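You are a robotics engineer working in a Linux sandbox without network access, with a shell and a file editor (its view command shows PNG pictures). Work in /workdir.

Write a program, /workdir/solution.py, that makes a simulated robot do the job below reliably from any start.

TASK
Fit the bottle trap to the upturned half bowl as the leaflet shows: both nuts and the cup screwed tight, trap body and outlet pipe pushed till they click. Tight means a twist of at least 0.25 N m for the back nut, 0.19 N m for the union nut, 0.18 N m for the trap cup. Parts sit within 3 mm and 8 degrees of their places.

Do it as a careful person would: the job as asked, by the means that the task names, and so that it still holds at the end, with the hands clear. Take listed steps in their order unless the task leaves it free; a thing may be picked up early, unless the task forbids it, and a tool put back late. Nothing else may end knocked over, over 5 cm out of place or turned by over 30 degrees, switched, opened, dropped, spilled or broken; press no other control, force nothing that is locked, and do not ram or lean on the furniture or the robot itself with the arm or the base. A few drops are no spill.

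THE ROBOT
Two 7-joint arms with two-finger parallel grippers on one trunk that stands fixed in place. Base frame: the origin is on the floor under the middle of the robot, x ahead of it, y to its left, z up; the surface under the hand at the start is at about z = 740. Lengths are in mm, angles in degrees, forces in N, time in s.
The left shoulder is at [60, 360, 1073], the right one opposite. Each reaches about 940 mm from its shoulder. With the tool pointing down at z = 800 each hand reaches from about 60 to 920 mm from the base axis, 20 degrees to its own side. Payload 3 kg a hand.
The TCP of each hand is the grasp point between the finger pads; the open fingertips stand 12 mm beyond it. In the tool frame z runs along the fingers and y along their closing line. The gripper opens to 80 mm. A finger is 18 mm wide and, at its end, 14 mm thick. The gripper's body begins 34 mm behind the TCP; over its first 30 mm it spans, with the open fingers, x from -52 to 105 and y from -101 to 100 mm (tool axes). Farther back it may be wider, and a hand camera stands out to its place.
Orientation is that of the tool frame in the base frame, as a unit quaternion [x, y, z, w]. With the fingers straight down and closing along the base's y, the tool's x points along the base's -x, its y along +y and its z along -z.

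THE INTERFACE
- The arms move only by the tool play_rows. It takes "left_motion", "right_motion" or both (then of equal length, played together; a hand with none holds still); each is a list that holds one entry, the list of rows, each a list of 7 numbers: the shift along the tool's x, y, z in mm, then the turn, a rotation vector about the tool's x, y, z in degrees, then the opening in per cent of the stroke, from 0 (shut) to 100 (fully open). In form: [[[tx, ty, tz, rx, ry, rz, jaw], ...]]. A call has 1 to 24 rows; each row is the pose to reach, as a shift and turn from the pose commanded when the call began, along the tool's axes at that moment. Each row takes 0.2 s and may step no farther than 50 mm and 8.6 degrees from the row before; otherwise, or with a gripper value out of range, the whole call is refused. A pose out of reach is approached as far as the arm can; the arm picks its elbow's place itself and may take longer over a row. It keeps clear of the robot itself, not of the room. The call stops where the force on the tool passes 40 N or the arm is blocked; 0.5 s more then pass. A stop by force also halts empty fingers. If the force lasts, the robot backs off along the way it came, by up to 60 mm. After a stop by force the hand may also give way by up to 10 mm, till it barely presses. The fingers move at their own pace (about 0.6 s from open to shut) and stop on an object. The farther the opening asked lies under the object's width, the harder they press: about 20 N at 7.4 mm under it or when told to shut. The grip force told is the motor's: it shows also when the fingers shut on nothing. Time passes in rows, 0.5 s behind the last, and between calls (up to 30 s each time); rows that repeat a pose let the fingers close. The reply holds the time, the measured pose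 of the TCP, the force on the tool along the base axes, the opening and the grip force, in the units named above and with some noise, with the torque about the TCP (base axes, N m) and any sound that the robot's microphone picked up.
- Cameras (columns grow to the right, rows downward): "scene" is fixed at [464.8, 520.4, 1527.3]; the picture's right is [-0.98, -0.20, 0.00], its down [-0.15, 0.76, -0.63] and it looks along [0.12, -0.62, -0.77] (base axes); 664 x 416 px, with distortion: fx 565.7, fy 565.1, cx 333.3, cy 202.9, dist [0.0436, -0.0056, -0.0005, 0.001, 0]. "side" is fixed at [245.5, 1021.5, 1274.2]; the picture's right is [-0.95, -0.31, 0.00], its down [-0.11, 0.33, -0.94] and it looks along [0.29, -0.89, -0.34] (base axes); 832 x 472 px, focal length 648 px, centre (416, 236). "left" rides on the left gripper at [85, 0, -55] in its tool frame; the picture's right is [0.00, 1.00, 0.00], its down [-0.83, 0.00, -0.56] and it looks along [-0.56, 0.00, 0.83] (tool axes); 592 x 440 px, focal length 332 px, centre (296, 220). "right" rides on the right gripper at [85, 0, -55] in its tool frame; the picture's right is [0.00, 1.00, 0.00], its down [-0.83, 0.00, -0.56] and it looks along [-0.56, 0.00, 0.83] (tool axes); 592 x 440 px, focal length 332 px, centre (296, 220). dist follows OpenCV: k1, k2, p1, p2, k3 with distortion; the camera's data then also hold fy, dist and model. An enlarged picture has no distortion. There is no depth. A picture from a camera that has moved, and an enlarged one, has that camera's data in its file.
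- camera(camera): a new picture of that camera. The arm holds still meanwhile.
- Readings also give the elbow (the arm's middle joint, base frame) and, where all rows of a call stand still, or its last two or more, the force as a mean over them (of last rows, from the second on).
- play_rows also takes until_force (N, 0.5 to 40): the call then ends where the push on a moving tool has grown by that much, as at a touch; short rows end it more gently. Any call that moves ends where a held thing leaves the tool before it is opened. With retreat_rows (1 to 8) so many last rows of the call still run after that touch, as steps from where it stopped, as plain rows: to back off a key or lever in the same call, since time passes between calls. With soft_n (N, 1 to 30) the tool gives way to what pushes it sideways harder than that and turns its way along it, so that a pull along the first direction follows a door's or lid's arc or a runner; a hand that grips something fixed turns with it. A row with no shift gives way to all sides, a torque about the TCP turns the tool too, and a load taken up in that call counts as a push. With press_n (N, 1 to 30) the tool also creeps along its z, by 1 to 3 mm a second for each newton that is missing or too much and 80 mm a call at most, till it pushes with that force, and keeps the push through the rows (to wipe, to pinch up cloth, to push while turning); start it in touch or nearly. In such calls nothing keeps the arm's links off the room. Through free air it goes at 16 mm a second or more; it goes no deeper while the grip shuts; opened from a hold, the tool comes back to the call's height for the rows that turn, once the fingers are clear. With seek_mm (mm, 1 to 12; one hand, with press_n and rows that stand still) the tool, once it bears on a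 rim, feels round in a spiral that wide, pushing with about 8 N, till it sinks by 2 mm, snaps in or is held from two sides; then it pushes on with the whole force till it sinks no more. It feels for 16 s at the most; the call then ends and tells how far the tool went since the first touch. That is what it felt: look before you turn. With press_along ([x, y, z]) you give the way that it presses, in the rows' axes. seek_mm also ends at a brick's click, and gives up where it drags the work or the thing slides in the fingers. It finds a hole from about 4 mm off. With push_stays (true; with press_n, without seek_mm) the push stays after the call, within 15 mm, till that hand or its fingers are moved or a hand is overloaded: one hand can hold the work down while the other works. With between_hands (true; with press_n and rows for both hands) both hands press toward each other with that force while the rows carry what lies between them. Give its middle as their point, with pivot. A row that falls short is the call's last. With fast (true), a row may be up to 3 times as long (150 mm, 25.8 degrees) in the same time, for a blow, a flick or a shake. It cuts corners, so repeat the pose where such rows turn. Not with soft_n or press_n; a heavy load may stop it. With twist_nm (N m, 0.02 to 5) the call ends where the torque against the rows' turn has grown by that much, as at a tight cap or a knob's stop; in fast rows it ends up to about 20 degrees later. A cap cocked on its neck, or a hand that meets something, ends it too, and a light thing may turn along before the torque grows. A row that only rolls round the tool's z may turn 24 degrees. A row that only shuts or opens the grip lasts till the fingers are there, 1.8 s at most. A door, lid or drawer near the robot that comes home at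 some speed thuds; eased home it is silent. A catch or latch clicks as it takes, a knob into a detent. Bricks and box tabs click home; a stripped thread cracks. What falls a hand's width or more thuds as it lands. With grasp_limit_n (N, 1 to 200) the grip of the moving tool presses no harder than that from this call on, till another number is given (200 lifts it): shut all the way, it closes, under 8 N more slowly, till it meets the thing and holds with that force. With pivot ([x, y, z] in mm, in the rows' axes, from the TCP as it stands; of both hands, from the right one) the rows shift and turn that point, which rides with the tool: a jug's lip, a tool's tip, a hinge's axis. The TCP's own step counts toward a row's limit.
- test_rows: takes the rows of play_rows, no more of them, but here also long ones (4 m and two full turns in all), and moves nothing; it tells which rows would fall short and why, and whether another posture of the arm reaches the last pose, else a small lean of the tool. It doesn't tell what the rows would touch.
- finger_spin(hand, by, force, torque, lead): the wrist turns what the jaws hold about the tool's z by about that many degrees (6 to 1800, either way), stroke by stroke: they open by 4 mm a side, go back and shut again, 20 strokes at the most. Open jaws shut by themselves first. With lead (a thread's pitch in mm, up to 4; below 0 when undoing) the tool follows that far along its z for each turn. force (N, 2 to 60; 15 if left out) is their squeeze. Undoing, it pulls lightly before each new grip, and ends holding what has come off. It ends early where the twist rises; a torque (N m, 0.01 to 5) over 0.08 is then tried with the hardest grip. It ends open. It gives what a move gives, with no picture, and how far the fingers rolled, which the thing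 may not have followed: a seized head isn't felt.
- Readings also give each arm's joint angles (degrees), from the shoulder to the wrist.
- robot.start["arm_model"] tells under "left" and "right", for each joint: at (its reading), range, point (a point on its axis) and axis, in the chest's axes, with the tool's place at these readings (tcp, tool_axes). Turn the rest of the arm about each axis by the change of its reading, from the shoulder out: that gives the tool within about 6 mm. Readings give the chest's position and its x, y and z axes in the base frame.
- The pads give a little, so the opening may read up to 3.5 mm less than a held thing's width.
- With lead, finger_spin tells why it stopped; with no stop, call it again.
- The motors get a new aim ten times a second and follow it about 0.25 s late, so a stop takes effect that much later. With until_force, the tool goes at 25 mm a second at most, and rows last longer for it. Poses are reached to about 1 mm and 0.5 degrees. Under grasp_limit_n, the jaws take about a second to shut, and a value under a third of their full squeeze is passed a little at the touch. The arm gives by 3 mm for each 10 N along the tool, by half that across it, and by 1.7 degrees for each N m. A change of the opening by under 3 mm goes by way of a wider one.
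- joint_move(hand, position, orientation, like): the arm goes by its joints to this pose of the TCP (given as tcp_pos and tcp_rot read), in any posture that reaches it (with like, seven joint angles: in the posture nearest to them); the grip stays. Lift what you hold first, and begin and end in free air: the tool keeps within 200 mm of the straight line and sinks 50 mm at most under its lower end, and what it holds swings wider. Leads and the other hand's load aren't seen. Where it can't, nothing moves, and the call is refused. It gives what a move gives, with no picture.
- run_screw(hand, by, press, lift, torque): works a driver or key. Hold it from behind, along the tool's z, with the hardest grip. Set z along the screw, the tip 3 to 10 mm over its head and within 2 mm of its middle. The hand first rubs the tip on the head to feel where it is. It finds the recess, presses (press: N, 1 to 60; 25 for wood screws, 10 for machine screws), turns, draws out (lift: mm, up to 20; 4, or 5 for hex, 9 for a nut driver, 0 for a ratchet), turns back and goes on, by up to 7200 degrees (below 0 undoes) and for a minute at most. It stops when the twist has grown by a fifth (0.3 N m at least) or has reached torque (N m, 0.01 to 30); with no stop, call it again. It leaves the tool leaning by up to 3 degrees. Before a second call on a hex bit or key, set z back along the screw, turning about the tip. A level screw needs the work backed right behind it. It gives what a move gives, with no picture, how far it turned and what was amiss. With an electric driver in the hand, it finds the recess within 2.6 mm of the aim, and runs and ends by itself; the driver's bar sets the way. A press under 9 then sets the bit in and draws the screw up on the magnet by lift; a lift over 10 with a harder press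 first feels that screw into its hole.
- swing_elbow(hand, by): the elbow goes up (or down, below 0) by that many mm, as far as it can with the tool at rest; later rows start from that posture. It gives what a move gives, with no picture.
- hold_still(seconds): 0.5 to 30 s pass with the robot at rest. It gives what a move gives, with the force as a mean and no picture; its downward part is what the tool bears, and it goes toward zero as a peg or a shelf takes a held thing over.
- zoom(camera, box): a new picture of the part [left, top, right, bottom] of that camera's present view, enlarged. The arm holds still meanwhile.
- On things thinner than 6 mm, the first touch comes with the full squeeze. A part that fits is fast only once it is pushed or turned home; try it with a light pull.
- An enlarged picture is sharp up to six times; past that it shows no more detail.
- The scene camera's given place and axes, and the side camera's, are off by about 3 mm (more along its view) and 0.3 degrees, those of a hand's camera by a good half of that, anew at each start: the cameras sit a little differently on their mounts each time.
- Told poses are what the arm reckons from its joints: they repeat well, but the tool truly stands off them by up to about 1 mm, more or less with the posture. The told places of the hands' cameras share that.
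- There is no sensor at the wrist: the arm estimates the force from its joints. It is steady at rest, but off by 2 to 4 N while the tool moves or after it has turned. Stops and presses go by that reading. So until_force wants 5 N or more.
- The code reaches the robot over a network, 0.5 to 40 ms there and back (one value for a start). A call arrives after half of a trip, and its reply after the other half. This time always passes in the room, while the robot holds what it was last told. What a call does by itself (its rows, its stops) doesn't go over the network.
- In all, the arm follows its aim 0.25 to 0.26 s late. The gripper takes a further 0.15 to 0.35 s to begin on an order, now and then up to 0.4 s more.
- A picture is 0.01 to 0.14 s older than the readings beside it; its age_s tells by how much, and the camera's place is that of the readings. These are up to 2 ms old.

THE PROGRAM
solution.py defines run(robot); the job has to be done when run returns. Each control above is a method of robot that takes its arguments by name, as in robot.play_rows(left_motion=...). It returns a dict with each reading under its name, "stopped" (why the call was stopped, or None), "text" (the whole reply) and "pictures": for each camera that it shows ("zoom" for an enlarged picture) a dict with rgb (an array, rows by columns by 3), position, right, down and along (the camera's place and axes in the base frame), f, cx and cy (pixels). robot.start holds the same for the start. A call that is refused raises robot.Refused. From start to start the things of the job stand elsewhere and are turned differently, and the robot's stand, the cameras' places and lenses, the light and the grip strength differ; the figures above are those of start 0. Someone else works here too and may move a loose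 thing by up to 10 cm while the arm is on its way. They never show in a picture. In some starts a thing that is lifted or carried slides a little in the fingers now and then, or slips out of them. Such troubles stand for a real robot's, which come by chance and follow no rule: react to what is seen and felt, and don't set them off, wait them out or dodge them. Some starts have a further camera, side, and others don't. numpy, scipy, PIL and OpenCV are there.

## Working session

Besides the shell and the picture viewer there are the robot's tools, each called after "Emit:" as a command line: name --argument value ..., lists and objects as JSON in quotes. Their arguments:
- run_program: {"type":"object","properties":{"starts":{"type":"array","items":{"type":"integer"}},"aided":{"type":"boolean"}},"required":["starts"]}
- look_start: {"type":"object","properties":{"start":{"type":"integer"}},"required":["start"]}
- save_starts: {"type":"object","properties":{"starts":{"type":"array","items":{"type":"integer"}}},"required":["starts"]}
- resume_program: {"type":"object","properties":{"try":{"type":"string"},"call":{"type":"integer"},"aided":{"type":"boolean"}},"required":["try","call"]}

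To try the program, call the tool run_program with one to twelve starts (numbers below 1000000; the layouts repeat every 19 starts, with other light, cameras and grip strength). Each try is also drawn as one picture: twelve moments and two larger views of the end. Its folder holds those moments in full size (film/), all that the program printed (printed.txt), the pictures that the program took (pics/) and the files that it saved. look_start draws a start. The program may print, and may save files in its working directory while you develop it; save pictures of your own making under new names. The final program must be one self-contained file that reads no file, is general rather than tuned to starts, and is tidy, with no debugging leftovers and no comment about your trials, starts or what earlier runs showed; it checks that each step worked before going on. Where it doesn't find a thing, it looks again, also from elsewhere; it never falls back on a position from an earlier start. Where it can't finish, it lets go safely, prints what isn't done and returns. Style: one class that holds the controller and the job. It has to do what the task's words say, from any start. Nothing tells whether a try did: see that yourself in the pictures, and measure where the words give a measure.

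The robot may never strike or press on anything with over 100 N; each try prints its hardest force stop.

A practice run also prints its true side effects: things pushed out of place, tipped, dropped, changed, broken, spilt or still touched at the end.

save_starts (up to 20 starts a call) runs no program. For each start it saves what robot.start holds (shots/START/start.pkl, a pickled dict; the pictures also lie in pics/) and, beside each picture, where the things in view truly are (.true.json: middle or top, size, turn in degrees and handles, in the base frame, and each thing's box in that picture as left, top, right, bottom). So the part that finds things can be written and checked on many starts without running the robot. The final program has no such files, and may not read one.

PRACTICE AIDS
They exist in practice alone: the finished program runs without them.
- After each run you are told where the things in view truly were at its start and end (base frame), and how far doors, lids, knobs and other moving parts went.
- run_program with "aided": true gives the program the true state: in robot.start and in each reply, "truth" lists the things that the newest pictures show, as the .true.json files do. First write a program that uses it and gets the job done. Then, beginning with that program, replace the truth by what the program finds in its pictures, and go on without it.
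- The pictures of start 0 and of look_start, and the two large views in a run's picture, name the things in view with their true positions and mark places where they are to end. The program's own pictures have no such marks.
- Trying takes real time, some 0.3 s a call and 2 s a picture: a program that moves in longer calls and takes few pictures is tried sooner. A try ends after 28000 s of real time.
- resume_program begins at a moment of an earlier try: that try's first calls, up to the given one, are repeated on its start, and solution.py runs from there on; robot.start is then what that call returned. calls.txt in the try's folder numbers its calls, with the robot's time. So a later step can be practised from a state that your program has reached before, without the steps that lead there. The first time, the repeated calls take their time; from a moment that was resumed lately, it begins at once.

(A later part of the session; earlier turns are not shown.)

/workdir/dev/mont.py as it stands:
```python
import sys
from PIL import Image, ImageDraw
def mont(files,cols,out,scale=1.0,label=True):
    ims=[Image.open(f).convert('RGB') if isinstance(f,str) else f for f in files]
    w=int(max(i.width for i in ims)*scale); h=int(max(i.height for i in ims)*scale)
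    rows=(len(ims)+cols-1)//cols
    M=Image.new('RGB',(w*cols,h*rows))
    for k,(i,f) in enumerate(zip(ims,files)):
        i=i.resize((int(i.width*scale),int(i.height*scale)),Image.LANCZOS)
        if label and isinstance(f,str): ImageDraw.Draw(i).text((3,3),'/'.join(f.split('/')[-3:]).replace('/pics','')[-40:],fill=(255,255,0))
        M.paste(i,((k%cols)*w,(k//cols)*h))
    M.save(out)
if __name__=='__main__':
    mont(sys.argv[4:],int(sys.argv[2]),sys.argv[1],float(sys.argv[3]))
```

```bash
cd /workdir; ls runs/050_start105/film; python dev/mont.py /tmp/m105.png 2 1 runs/050_start105/film/10_*.png runs/050_start105/film/11_*.png; for f in $(ls runs/050_start105/pics/*.json | tail -2); do echo $f; cat $f | cut -c1-300; done; for r in 044_start51 044_start57; do grep -E 'stroke \(union' runs/$r/log.txt | sed -e 's/union nut: .* z/z/; s/| waste.*//; s/stroke (union nut//' | awk '{printf "%s %s %s %s | ", $4,$(NF-8),$(NF-7),$(NF-2)} END{print ""}' | cut -c1-1500; done
```

```text
00_0s.png
01_22s.png
02_59s.png
03_86s.png
04_138s.png
05_193s.png
06_240s.png
07_334s.png
08_425s.png
09_527s.png
10_719s.png
11_773s.png
runs/050_start105/pics/382_zoom.json
{"position": [568.0, 39.6, 1007.4], "right": [-0.8696, 0.4939, 0.0011], "down": [0.4075, 0.7163, 0.5664], "along": [0.279, 0.493, -0.8241], "f": 702.5, "cx": 625.8, "cy": 308.8, "age_s": 0.03}
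runs/050_start105/pics/395_zoom.json
{"position": [611.1, -7.2, 1018.7], "right": [-0.8719, 0.4896, 0.0026], "down": [0.4057, 0.7197, 0.5635], "along": [0.274, 0.4925, -0.8261], "f": 878.1, "cx": 298.6, "cy": 352.1, "age_s": 0.035}
75.00) -> (74.78 -106.0 | 75.00) -> (75.23 -106.0 | 75.00) -> (74.90 -106.0 | 75.00) -> (74.77 -107.0 | 75.00) -> (74.82 -107.0 | 75.00) -> (75.16 -107.0 | 75.00) -> (75.11 -107.0 | 75.00) -> (74.90 -107.0 | 75.00) -> (74.91 -107.0 | 75.00) -> (74.88 -107.0 | 75.00) -> (75.10 -108.0 | 75.00) -> (75.02 -108.0 | 75.00) -> (75.01 -108.0 | 75.00) -> (74.78 -108.0 | 20.64) -> (20.74 -108.0 | 11 -> (16.35 -112.0 | -4 -> (-8.37 -112.0 | 11 -> (16.96 -112.0 | 11 -> (17.30 -124.0 | -4 -> (-8.26 -124.0 | 11 -> (17.42 -133.0 | -4 -> (-7.99 -133.0 | 11 -> (16.68 -138.0 | -4 -> (-8.10 -137.0 | 11 -> (16.71 -138.0 | 11 -> (16.91 -138.0 | 11 -> (17.38 -138.0 | 11 -> (17.00 -138.0 | 11 -> (17.02 -145.0 | -4 -> (-8.09 -145.0 | 11 -> (17.00 -146.0 | 11 -> (16.95 -146.0 | -4 -> (-7.92 -146.0 | 11 -> (16.92 -147.0 | -4 -> (-7.83 -145.0 | 11 -> (17.08 -146.0 | 
85.00) -> (85.03 -92.0 | 85.00) -> (85.11 -92.0 | 85.00) -> (85.28 -92.0 | 85.00) -> (85.01 -93.0 | 85.00) -> (85.15 -93.0 | 85.00) -> (85.11 -93.0 | 85.00) -> (85.05 -93.0 | 85.00) -> (85.35 -93.0 | 85.00) -> (85.06 -93.0 | 85.00) -> (84.70 -93.0 | 85.00) -> (84.84 -93.0 | 85.00) -> (84.81 -93.0 | 49.51) -> (49.71 -93.0 | 11 -> (17.14 -93.0 | 11 -> (16.44 -97.0 | -4 -> (-7.29 -97.0 | 11 -> (16.94 -103.0 | -4 -> (-7.95 -103.0 | 11 -> (17.12 -103.0 | 11 -> (17.17 -103.0 | 11 -> (16.25 -105.0 | -4 -> (-7.94 -105.0 | 11 -> (16.69 -107.0 | -4 -> (-8.27 -106.0 | 11 -> (16.83 -110.0 | -4 -> (-8.01 -110.0 | 11 -> (16.64 -110.0 | -4 -> (-7.88 -110.0 | 11 -> (17.51 -110.0 | 11 -> (17.43 -113.0 | -4 -> (-8.11 -113.0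 | 11 -> (17.54 -117.0 | -4 -> (-8.02 -117.0 | 11 -> (16.63 -117.0 | 11 -> (16.49 -120.0 | -4 -> (-8.19 -120.0 | 11 -> (17.11 -125.0 | -4 -> (-8.01 -125.0 | 11 -> (16.73 -130.0 | -4 -> (-7.73 -129.0 | 11 -> (16.32 -132.0 | -4 -> (-8.13 -132.0 | 11 -> (17.18 -132.0 | 11 -> (17.25 -136.0 | -4 -> (-7.84 -136.0 | 11 -> (17.42 -138.0 | -4 -> (-8.05 -138.0 | 11 -> (16.98 -138.0 | 11 -> (16.89 -138.0 | 11 -> (16.77 -139.0 | 11 -> (16.40 -140.0 | -4 -> (-7.94 -139.0 | 11 -> (16.98 -142.0 | 
```

View /tmp/m105.png

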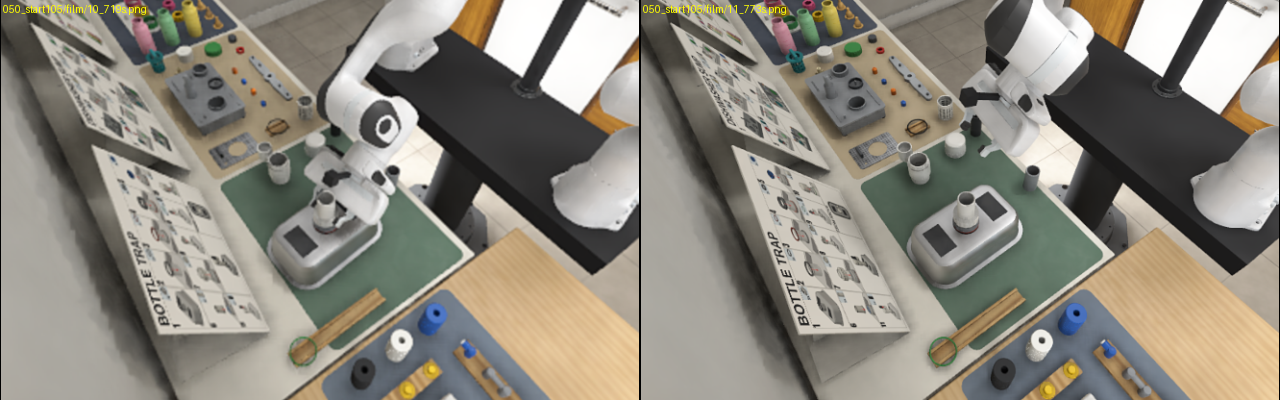

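```bash
cd /workdir; wc -l dev/m1.py dev/m2.py; cat dev/m2.py | sed -n 1,420p
```

```text
  535 dev/m1.py
 1053 dev/m2.py
 1588 total

def map_cells(points):
    cells = ((points[..., :2] - AREA[0]) / CELL).astype(int)
    return tuple(np.moveaxis(np.clip(cells, 0, ((AREA[1] - AREA[0]) / CELL).astype(int) - 1), -1, 0))


def widened(heights, margin):
    """The height map grown sideways and upward by the margin."""
    reach = np.hypot(*np.meshgrid(*[around(margin, CELL)] * 2))
    return cv2.dilate(heights, (reach <= margin).astype(np.uint8)) + margin


def crowding(heights):
    """A function that gives the cost of having some points among these heights, by the room that is left."""
    maps = {margin: widened(heights, margin) for margin in (2, 5, 9, 13, 17, 21)}

    def cost(points):
        room = max([0] + [margin for margin, grown in maps.items() if (points[:, 2] > grown[map_cells(points)]).all()])
        return 3 * (21 - room) + 100 * (room < 9) + 300 * (room < 5) + 500 * (room < 2)
    return cost


def bowl_heights(pos, rot):
    """The height map of the bowl alone."""
    cells = np.moveaxis(np.indices(((AREA[1] - AREA[0]) / CELL).astype(int)), 0, -1)
    local = (AREA[0] + (cells + .5) * CELL - pos[:2]) @ rot[:2, :2]
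    out = np.linalg.norm(np.maximum(abs(local) - [36, 86], 0), axis=-1)
    return np.interp(out, [30, 43, 52, 53], [BOWL_TOP + 1, TABLE + 9, TABLE + 3, 0]).astype(np.float32)


# ---------------------------------------------------------------- the hands

SIDES = {'left': 1, 'right': -1}
LENS = np.array([85.0, 0.0, -55.0])
FINGERTIP = 12
HAND_BOXES = [((-20, 20), (-102, 102), (-50, -34)), ((-30, 30), (-103, 103), (-105, -50)),
              ((-53, -28), (-42, 42), (-95, -55)), ((72, 114), (-16, 16), (-85, -49)),
              ((28, 80), (-10, 10), (-100, -68)), ((-48, 48), (-90, 48), (-200, -105))]


def tool(yaw, lean=0.0):
    """The tool's axes: the fingers point down, and the camera's side is raised by the lean."""
    return turn('z', yaw) @ turn('y', lean) @ np.diag([-1.0, 1.0, -1.0])


def finger_boxes(opening):
    half = opening / 2
    return [box for s in (-1, 1) for box in (((-10, 10), (s * (half - .5), s * (half + 15)), (-9, FINGERTIP + .5)),
                                             ((-12, 12), (s * (half + 6), s * (half + 28)), (-36, -8)))]


@functools.lru_cache(maxsize=None)
def hand_points(opening):
    """Points on the outside of the hand, in the tool's frame."""
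    points = []
    for box in HAND_BOXES + finger_boxes(opening):
        full = grid(*[np.linspace(a, b, int(abs(b - a) / 6) + 2) for a, b in box])
        points.append(full[((full == full.min(0)) | (full == full.max(0))).any(1)])
    return np.concatenate(points)


def underside(lean):
    """How far the hand, its fingers aside, reaches under the TCP."""
    return -min((grid(*box) @ tool(0, lean)[2]).min() for box in HAND_BOXES)


def can_stand(lean, height):
    """Whether the hand clears the table at this lean, with the TCP that high."""
    return abs(lean) < 69 and underside(lean) < height - 4


def shoulder(hand):
    return np.array([60.0, 360.0 * SIDES[hand], 1073.0])


def middle_yaw(hand, pos):
    """The yaw at which the wrist's last joint is in the middle of its range."""
    return heading(pos - shoulder(hand)) - 45 * SIDES[hand]


def ease(hand, pos, yaw, lean):
    """What the arm has to spare at a pose, in mm of reach or degrees of the wrist, whichever is less."""
    axis = tool(yaw, lean)[:, 2]
    wrist = pos - 207 * axis - shoulder(hand)
    stretch = np.hypot(np.linalg.norm(np.cross(wrist, axis)) - 88, wrist @ axis)
    return min(705 - stretch, 155 - abs(wrap(yaw - middle_yaw(hand, pos))))


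def strain(spare):
    """The cost of a pose with so much to spare."""
    return max(0, 30 - spare) + 1000 * (spare < 0)


def steps_between(a, b, step=42.0):
    """Poses (position, yaw, lean) from a to b that the arm may take in one row each."""
    count = int(max(np.linalg.norm(b[0] - a[0]) / step, np.hypot(b[1] - a[1], b[2] - a[2]) / 7.2)) + 1
    return [tuple(x + (y - x) * k / count for x, y in zip(a, b)) for k in range(1, count + 1)]


def grip_point(name, pos, rot, yaw, lean):
    """Where the TCP goes to take a part."""
    part, axes = PARTS[name], tool(yaw, lean)
    if has_fallen(rot):
        middle = pos + rot[:, 2] * min(part['height'] - 15, part['tips'] + FINGERTIP)
        return np.r_[middle[:2], max(middle[2], extent(name, pos, rot)[0] + 17.5)]
    lowest = REST_TOP - 4 if pos[2] == REST_TOP else pos[2] + .3
    tips = max(pos[2] + part['tips'], lowest + 9 * abs(axes[2, 0]))
    touch = np.clip(pos[2] + part['height'] - tips, 0, 2 * FINGERTIP) / 2
    return np.r_[pos[:2], tips + touch] - axes[:, 2] * (FINGERTIP + touch / axes[2, 2])


def holds(name, pos, rot):
    """The (cost, turn from the part's heading, lean) of the ways in which the fingers can take it."""
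    if has_fallen(rot):
        tcp = grip_point(name, pos, rot, 0, 0)
        now, then = tcp[2] - extent(name, pos, rot)[0], (tcp - pos) @ rot[:, 2]
        ways = [(a, lean, lean + tilt(rot) * (1 if a else -1)) for a in (0, 180) for lean in range(-25, 61, 5)]
        return [(.4 * abs(lean) + (.8 * abs(stood) if can_stand(stood, then) else 150), a, lean)
                for a, lean, stood in ways if underside(lean) < now - 5 and (name != BODY or abs(stood) < 25)]
    if pos[2] == REST_TOP:
        turns = [(10 * (abs(a) != 90), a) for a in range(-180, 180, 10) if abs(wrap(a, 180)) < 35 or abs(a) == 90]
    elif name == BODY:
        turns = [(.4 * abs(wrap(a, 180)), a) for a in range(-180, 180, 5) if abs(wrap(a, 180)) <= 25]
    else:
        turns = [(0, a) for a in range(-180, 180, 10)]
    return [(cost + .8 * abs(lean), a, lean) for cost, a in turns for lean in (0, 10, 20, 30, -10, -20)]


# ---------------------------------------------------------------- the job

THREADS = {
    BACK_NUT: dict(tight=.25, start=17, free=1420, lean=0, hold=16.5, short=0),
    UNION_NUT: dict(tight=.19, start=31, free=1070, lean=60, hold=15, short=3),
    CUP: dict(tight=.18, start=148, free=880, lean=0, hold=36, short=0),
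}
PITCH = 2.2
LIGHT_GRIP = 7
CLICKING = (BODY, OUTLET)
PUSH_GAPS = {RUBBER: 49.5, FIBRE: 49.5, CUP_SEAL: 52, BODY: 41, CUP: 10, OUTLET: 20}


class TrapFitter:
    """Controls the two arms, one at a time, and does the job.

    A step that goes wrong raises RuntimeError; a part that is not where it should be raises LookupError.
    """

    def __init__(self, robot):
        self.robot = robot
        self.reading = robot.start
        self.hand = 'right'
        self.jaw = dict.fromkeys(SIDES, 100.0)
        self.mount = {hand: np.zeros(6) for hand in SIDES}
        self.white = {}
        self.clicked = False
        self.ground = np.zeros(((AREA[1] - AREA[0]) / CELL).astype(int), np.float32)
        self.bowl = None
        self.loose = {}
        self.lost = set()
        self.searched = set()
        self.spots = []
        self.fitted = {WASTE: 0.0}
        self.held = None
        self.done = []

    # ---- moving

    def read(self, what):
        return np.array(self.reading[f'{self.hand}_{what}'], float)

    def tcp(self):
        return self.read('tcp_pos'), Rotation.from_quat(self.read('tcp_rot')).as_matrix()

    def within_wrist(self, pos, yaw, lean):
        """The same pose, with the yaw counted so that going there doesn't wind the wrist past its stop."""
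        middle = middle_yaw(self.hand, pos)
        return pos, middle + wrap(yaw - middle), lean

    def pose(self):
        pos, axes = self.tcp()
        return self.within_wrist(pos, heading(axes[:, 1]) - 90, heading([-axes[2, 2], axes[2, 0]]))

    def rows(self, poses):
        (pos, axes), rows, last = self.tcp(), [], np.zeros(3)
        for p, yaw, lean in poses:
            spin = Rotation.from_matrix(axes.T @ tool(yaw, lean)).as_rotvec(degrees=True)
            last = min(spin, spin * (1 - 360 / max(np.linalg.norm(spin), 1)), key=lambda v: np.linalg.norm(v - last))
            rows.append([*map(float, axes.T @ (p - pos)), *map(float, last), self.jaw[self.hand]])
        return rows

    def hear(self, reply):
        """Notes whether the last catch that was heard took or came apart, and passes the reply on."""
        for sound in re.findall('snap|click|pop', ''.join(re.findall('heard.*', reply['text']))):
            self.clicked = sound != 'pop'
        return reply

    def lose(self, name, how):
        self.lost.add(name)
        raise LookupError(f'the {name} {how}')

    def send(self, rows, **options):
        """Plays the rows and tells whether they were stopped. Notes a part that slips out."""
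        self.reading = self.hear(self.robot.play_rows(**{f'{self.hand}_motion': [rows]}, **options))
        if self.held and (self.read('gripper_force') < 3 or self.read('width') < self.held['width'] - 8):
            name, pos, _ = self.held['name'], *self.held_pose()
            self.held, self.loose[name] = None, (np.r_[pos[:2], TABLE], LEVEL)
            self.lose(name, 'slipped out of the fingers')
        return bool(self.reading['stopped'])

    def play(self, poses, **options):
        """Goes through the poses and tells whether the way was stopped or proved out of reach."""
        while not self.send(self.rows(poses[:24]), **options):
            if len(poses) <= 24 or self.miss(*poses[23]) > 8:
                return len(poses) > 24
            poses = steps_between(self.pose(), poses[24], 47) + poses[25:]
        return True

    def move(self, pos, yaw, lean, step=42.0, rest=0, **options):
        """Goes straight to a pose and tells whether the way was stopped."""
        goal = self.within_wrist(pos, yaw, lean)
        return self.play(steps_between(self.pose(), goal, step) + [goal] * rest, **options)

    def miss(self, pos, yaw, lean):
        """How far the tool is from a pose, a degree counting as a millimetre."""
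        here, axes = self.tcp()
        return max(np.linalg.norm(here - pos), np.degrees(Rotation.from_matrix(axes.T @ tool(yaw, lean)).magnitude()))

    def arrive(self, pos, yaw, lean, within=2.0):
        for _ in range(4):
            if self.miss(pos, yaw, lean) < within or self.move(pos, yaw, lean, rest=2):
                break
        if self.miss(pos, yaw, lean) > within + 1.5:
            raise RuntimeError(f'the {self.hand} hand did not get to {np.round(pos)}')

    def rise(self, by):
        pos, yaw, lean = self.pose()
        start = steps_between((pos, yaw, lean), (pos + UP * min(by, 16), yaw, lean), 8.5)
        self.play(start + steps_between(start[-1], (pos + UP * by, yaw, lean)))

    def route(self, start, goal):
        """The corners of a way from start to goal that passes over all that stands between."""
        points = np.vstack([hand_points(80), self.held_points(6)])
        heights = widened(np.maximum(self.obstacles(), TABLE + 85), 18)
        poses = [start] + steps_between(start, goal, 30)
        needed = []
        for pos, yaw, lean in poses:
            offsets = points @ tool(yaw, lean).T
            needed.append((heights[map_cells(pos + offsets)] - offsets[:, 2]).max())
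        needed = ndimage.maximum_filter1d(needed, 3)
        needed = np.minimum(np.maximum.accumulate(needed), np.maximum.accumulate(needed[::-1])[::-1])
        return [(np.r_[pos[:2], max(pos[2], z)], yaw, lean) for (pos, yaw, lean), z in zip(poses, needed)] + [goal]

    def fly(self, pos, yaw, lean):
        """Goes to a pose over whatever is in the way and tells whether it got there."""
        here, goal = self.pose(), self.within_wrist(pos, yaw, lean)
        corners, poses = self.route(here, goal), []
        for k, (a, b) in enumerate(zip([here] + corners, corners)):
            if np.linalg.norm(b[0] - a[0]) > .5 or abs(b[1] - a[1]) + abs(b[2] - a[2]) > .5:
                upright = k in (0, len(corners) - 1)
                poses += [a] * (upright and k > 0) + steps_between(a, b, 47) + [b] * (k == 0)
        return not self.play(poses + [goal] * 2) and self.miss(*goal) < 8

    def unwind(self):
        """Goes high over the table and there brings the arm back to its plain posture, with the elbow up."""
        side, (_, yaw, lean) = SIDES[self.hand], self.pose()
        home = np.array([560.0, 240.0 * side, 1130.0])
        middle = middle_yaw(self.hand, home)
        self.fly(home, middle + np.clip(yaw - middle, -100, 100), lean * bool(self.held))
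        if self.read('tcp_pos')[2] < 1080:
            raise RuntimeError(f'the {self.hand} arm is stuck')
        like = [-side * heading(home - shoulder(self.hand)), 5, 0, 110, 0, 65, side * (self.pose()[1] - middle) - 45]
        reply = self.robot.joint_move(hand=self.hand, position=self.read('tcp_pos').tolist(),
                                      orientation=self.read('tcp_rot').tolist(), like=list(map(float, like)))
        self.reading = self.hear(reply)

    def contorted(self):
        shoulder_turn, _, arm_roll = self.read('joint angles')[:3]
        return abs(shoulder_turn) > 140 or abs(arm_roll) > 70

    def travel(self, pos, yaw, lean):
        """Goes to a pose and comes to rest there. The arm's posture drifts with use and is reset when need be."""
        if self.contorted() or not self.fly(pos, yaw, lean) or (self.contorted() and lean < 45):
            self.unwind()
            if not self.fly(pos, yaw, lean):
                raise RuntimeError(f'the {self.hand} hand did not get to {np.round(pos)}')
        self.arrive(pos, yaw, lean)

    def reaches(self, *poses):
        """Asks the robot whether the hand can go through these poses."""
        corners = [self.pose()]
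        for pose in poses:
            steps = steps_between(corners[-1], self.within_wrist(*pose), 400)
            corners += steps[::-12][::-1]
        return 'fall short' not in self.robot.test_rows(**{f'{self.hand}_motion': [self.rows(corners[1:])]})['text']

    def set_jaws(self, opening, **options):
        self.jaw[self.hand] = float(min(100, opening / .8))
        self.send([[0, 0, 0, 0, 0, 0, self.jaw[self.hand]]] * 3, **options)

    def park(self):
        self.travel(np.array([330.0, 520.0 * SIDES[self.hand], 1100.0]), 0, 0)

    def use(self, hand):
        if hand != self.hand:
            self.park()
            self.hand = hand

    # ---- what stands where

    def stack_model(self, only=None):
        """The waste with all that is fitted to it; with only, just that part counts and the rest may hide it."""
        pieces = {name: [(x0 + SOCKET_OFFSET * (name == OUTLET), z0 + height, outline)
                         for x0, z0, outline in PARTS[name]['pieces']]
                  for name, height in self.fitted.items()}
        return dict(pieces=[p for name in pieces if only in (None, name) for p in pieces[name]],
                    blockers=[p for name in pieces if only not in (None, name) for p in pieces[name]], marks=[])

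    def stack_top(self):
        return self.bowl[0] + UP * max(height + PARTS[name]['height'] for name, height in self.fitted.items())

    def seat(self, name):
        """Where the part's foot belongs."""
        return self.bowl[0] + self.bowl[1] @ [SOCKET_OFFSET * (name == OUTLET), 0, PARTS[name]['seat']]

    def held_pose(self):
        pos, axes = self.tcp()
        return pos + axes @ self.held['pos'], axes @ self.held['rot']

    def held_points(self, spacing):
        """Points on the held part, if there is one, in the tool's frame."""
        if not self.held:
            return np.zeros((0, 3))
        return self.held['pos'] + surface(PARTS[self.held['name']]['pieces'], spacing)[0] @ self.held['rot'].T

    def obstacles(self, *without, room=True):
        """The height map of the room, the bowl with its stack, and the loose parts."""
        heights = self.ground * room
        things = [(PARTS[name]['pieces'], *pose) for name, pose in self.loose.items() if name not in without]
        if self.bowl:
            heights = np.maximum(heights, bowl_heights(*self.bowl))
            things.append((self.stack_model()['pieces'], *self.bowl))
        for pieces, pos, rot in things:
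            points = pos + surface(pieces)[0] @ rot.T
            np.maximum.at(heights, map_cells(points), points[:, 2].astype(np.float32))
        return heights

    # ---- looking

    def camera_at(self, pos, axes):
        """An empty view of the hand's camera, for working out what it would see from a pose of the tool."""
        start = self.robot.start
        view = make_view(dict(start['pictures'][self.hand], rgb=np.zeros_like(start['pictures'][self.hand]['rgb'])))
        in_tool = Rotation.from_quat(start[f'{self.hand}_tcp_rot']).as_matrix().T @ view['axes']
        return dict(view, eye=pos + axes @ LENS, axes=axes @ in_tool)

    def mask_hand(self, view, pos, axes, held=True):
        """Takes the pixels out of use that show the fingers or the part in them."""
        for box in finger_boxes(self.read('width')):
            corners = np.clip(project(view, pos + grid(*box) @ axes.T), -9000, 9000).astype(np.int32)
            cv2.fillConvexPoly(view['free'], cv2.convexHull(corners), 0)
        if held:
            points = pos + self.held_points(2) @ axes.T
            sizes = 2 * view['f'] / np.linalg.norm(points - view['eye'], axis=1)
            for pixel, size in zip(np.clip(project(view, points), -9000, 9000).astype(int).tolist(), sizes):
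                cv2.circle(view['free'], pixel, int(size), 0, -1)
        return view

    def mounted(self, view):
        """The view with the camera where calibration has found it to be."""
        (eye, axes), mount = view['told'], self.mount[view['hand']]
        return dict(view, eye=eye + axes @ mount[:3], axes=axes @ Rotation.from_rotvec(mount[3:], True).as_matrix(),
                    white=self.white.get(view['hand']))

    def look(self, points=None, margin=0.0, held=True):
        """A picture from the hand's camera, enlarged to the points and a margin round them if given."""
        pos, axes = self.tcp()
        if points is None:
            picture = self.hear(self.robot.camera(camera=self.hand))['pictures'][self.hand]
        else:
            camera = self.camera_at(pos, axes)
            size = np.array(camera['free'].shape[::-1])
            pixels = project(camera, np.reshape(points, (-1, 1, 3)) + circle(margin, 12)).reshape(-1, 2)
            box = size * np.clip((np.ptp(pixels, axis=0) / size).max(), 1 / 6, 1)
            corner = np.clip((pixels.min(0) + pixels.max(0) - box) / 2, 0, size - box)
            reply = self.robot.zoom(camera=self.hand, box=[int(x) for x in (*corner, *(corner + box))])
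            picture = self.hear(reply)['pictures']['zoom']
        view = make_view(picture)
        view = self.mounted(dict(view, hand=self.hand, told=(pos + axes @ LENS, view['axes'])))
        return self.mask_hand(view, pos, axes, held)

    def viewpoints(self, point, distance, ahead=0.0):
        """Poses in reach with the point that far beyond the TCP and that far toward the camera, by yaw."""
        poses = []
        for yaw in middle_yaw(self.hand, point) + around(130, 10):
            for lean in (0, 12, -12, 25, -25):
                pos = point - tool(yaw, lean) @ [ahead, 0, distance]
                if ease(self.hand, pos, yaw, lean) > 15:
                    poses.append((pos, yaw, lean))
                    break
        if not poses:
            raise RuntimeError(f'the {self.hand} hand cannot look at {np.round(point)}')
        return poses

    def go_to_see(self, point, distance, ahead=0.0, turned=0.0):
        """Brings the camera over a point, with a yaw that is turned from the present one by about that much."""
        yaw = self.pose()[1]
        self.travel(*min(self.viewpoints(point, distance, ahead),
                         key=lambda pose: abs(abs(pose[1] - yaw) - turned) + 3 * abs(pose[2])))

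    def take_survey(self):
        """Pictures of this hand's half of the table."""
        rows = [(380, 1000, 15), (480, 1000, 15), (580, 1000, 15), (680, 1000, 15), (765, 1028, -5)]
        inner, outer = {'left': (50, 230), 'right': (-150, -350)}[self.hand]
        lift = max(0, self.stack_top()[2] - 960) if self.bowl else 0
        self.jaw[self.hand], views = 100.0, []
        for y, (x, z, lean) in [(inner, row) for row in rows] + [(outer, row) for row in rows[::-1]]:
            if ease(self.hand, np.array([x, y, z + lift]), 0, lean) > 0:
                self.travel(np.array([x, y, z + lift], float), 0, lean)
                views.append(self.look())
        pixels = np.concatenate([view['rgb'][::4, ::4].reshape(-1, 3) for view in views])
```

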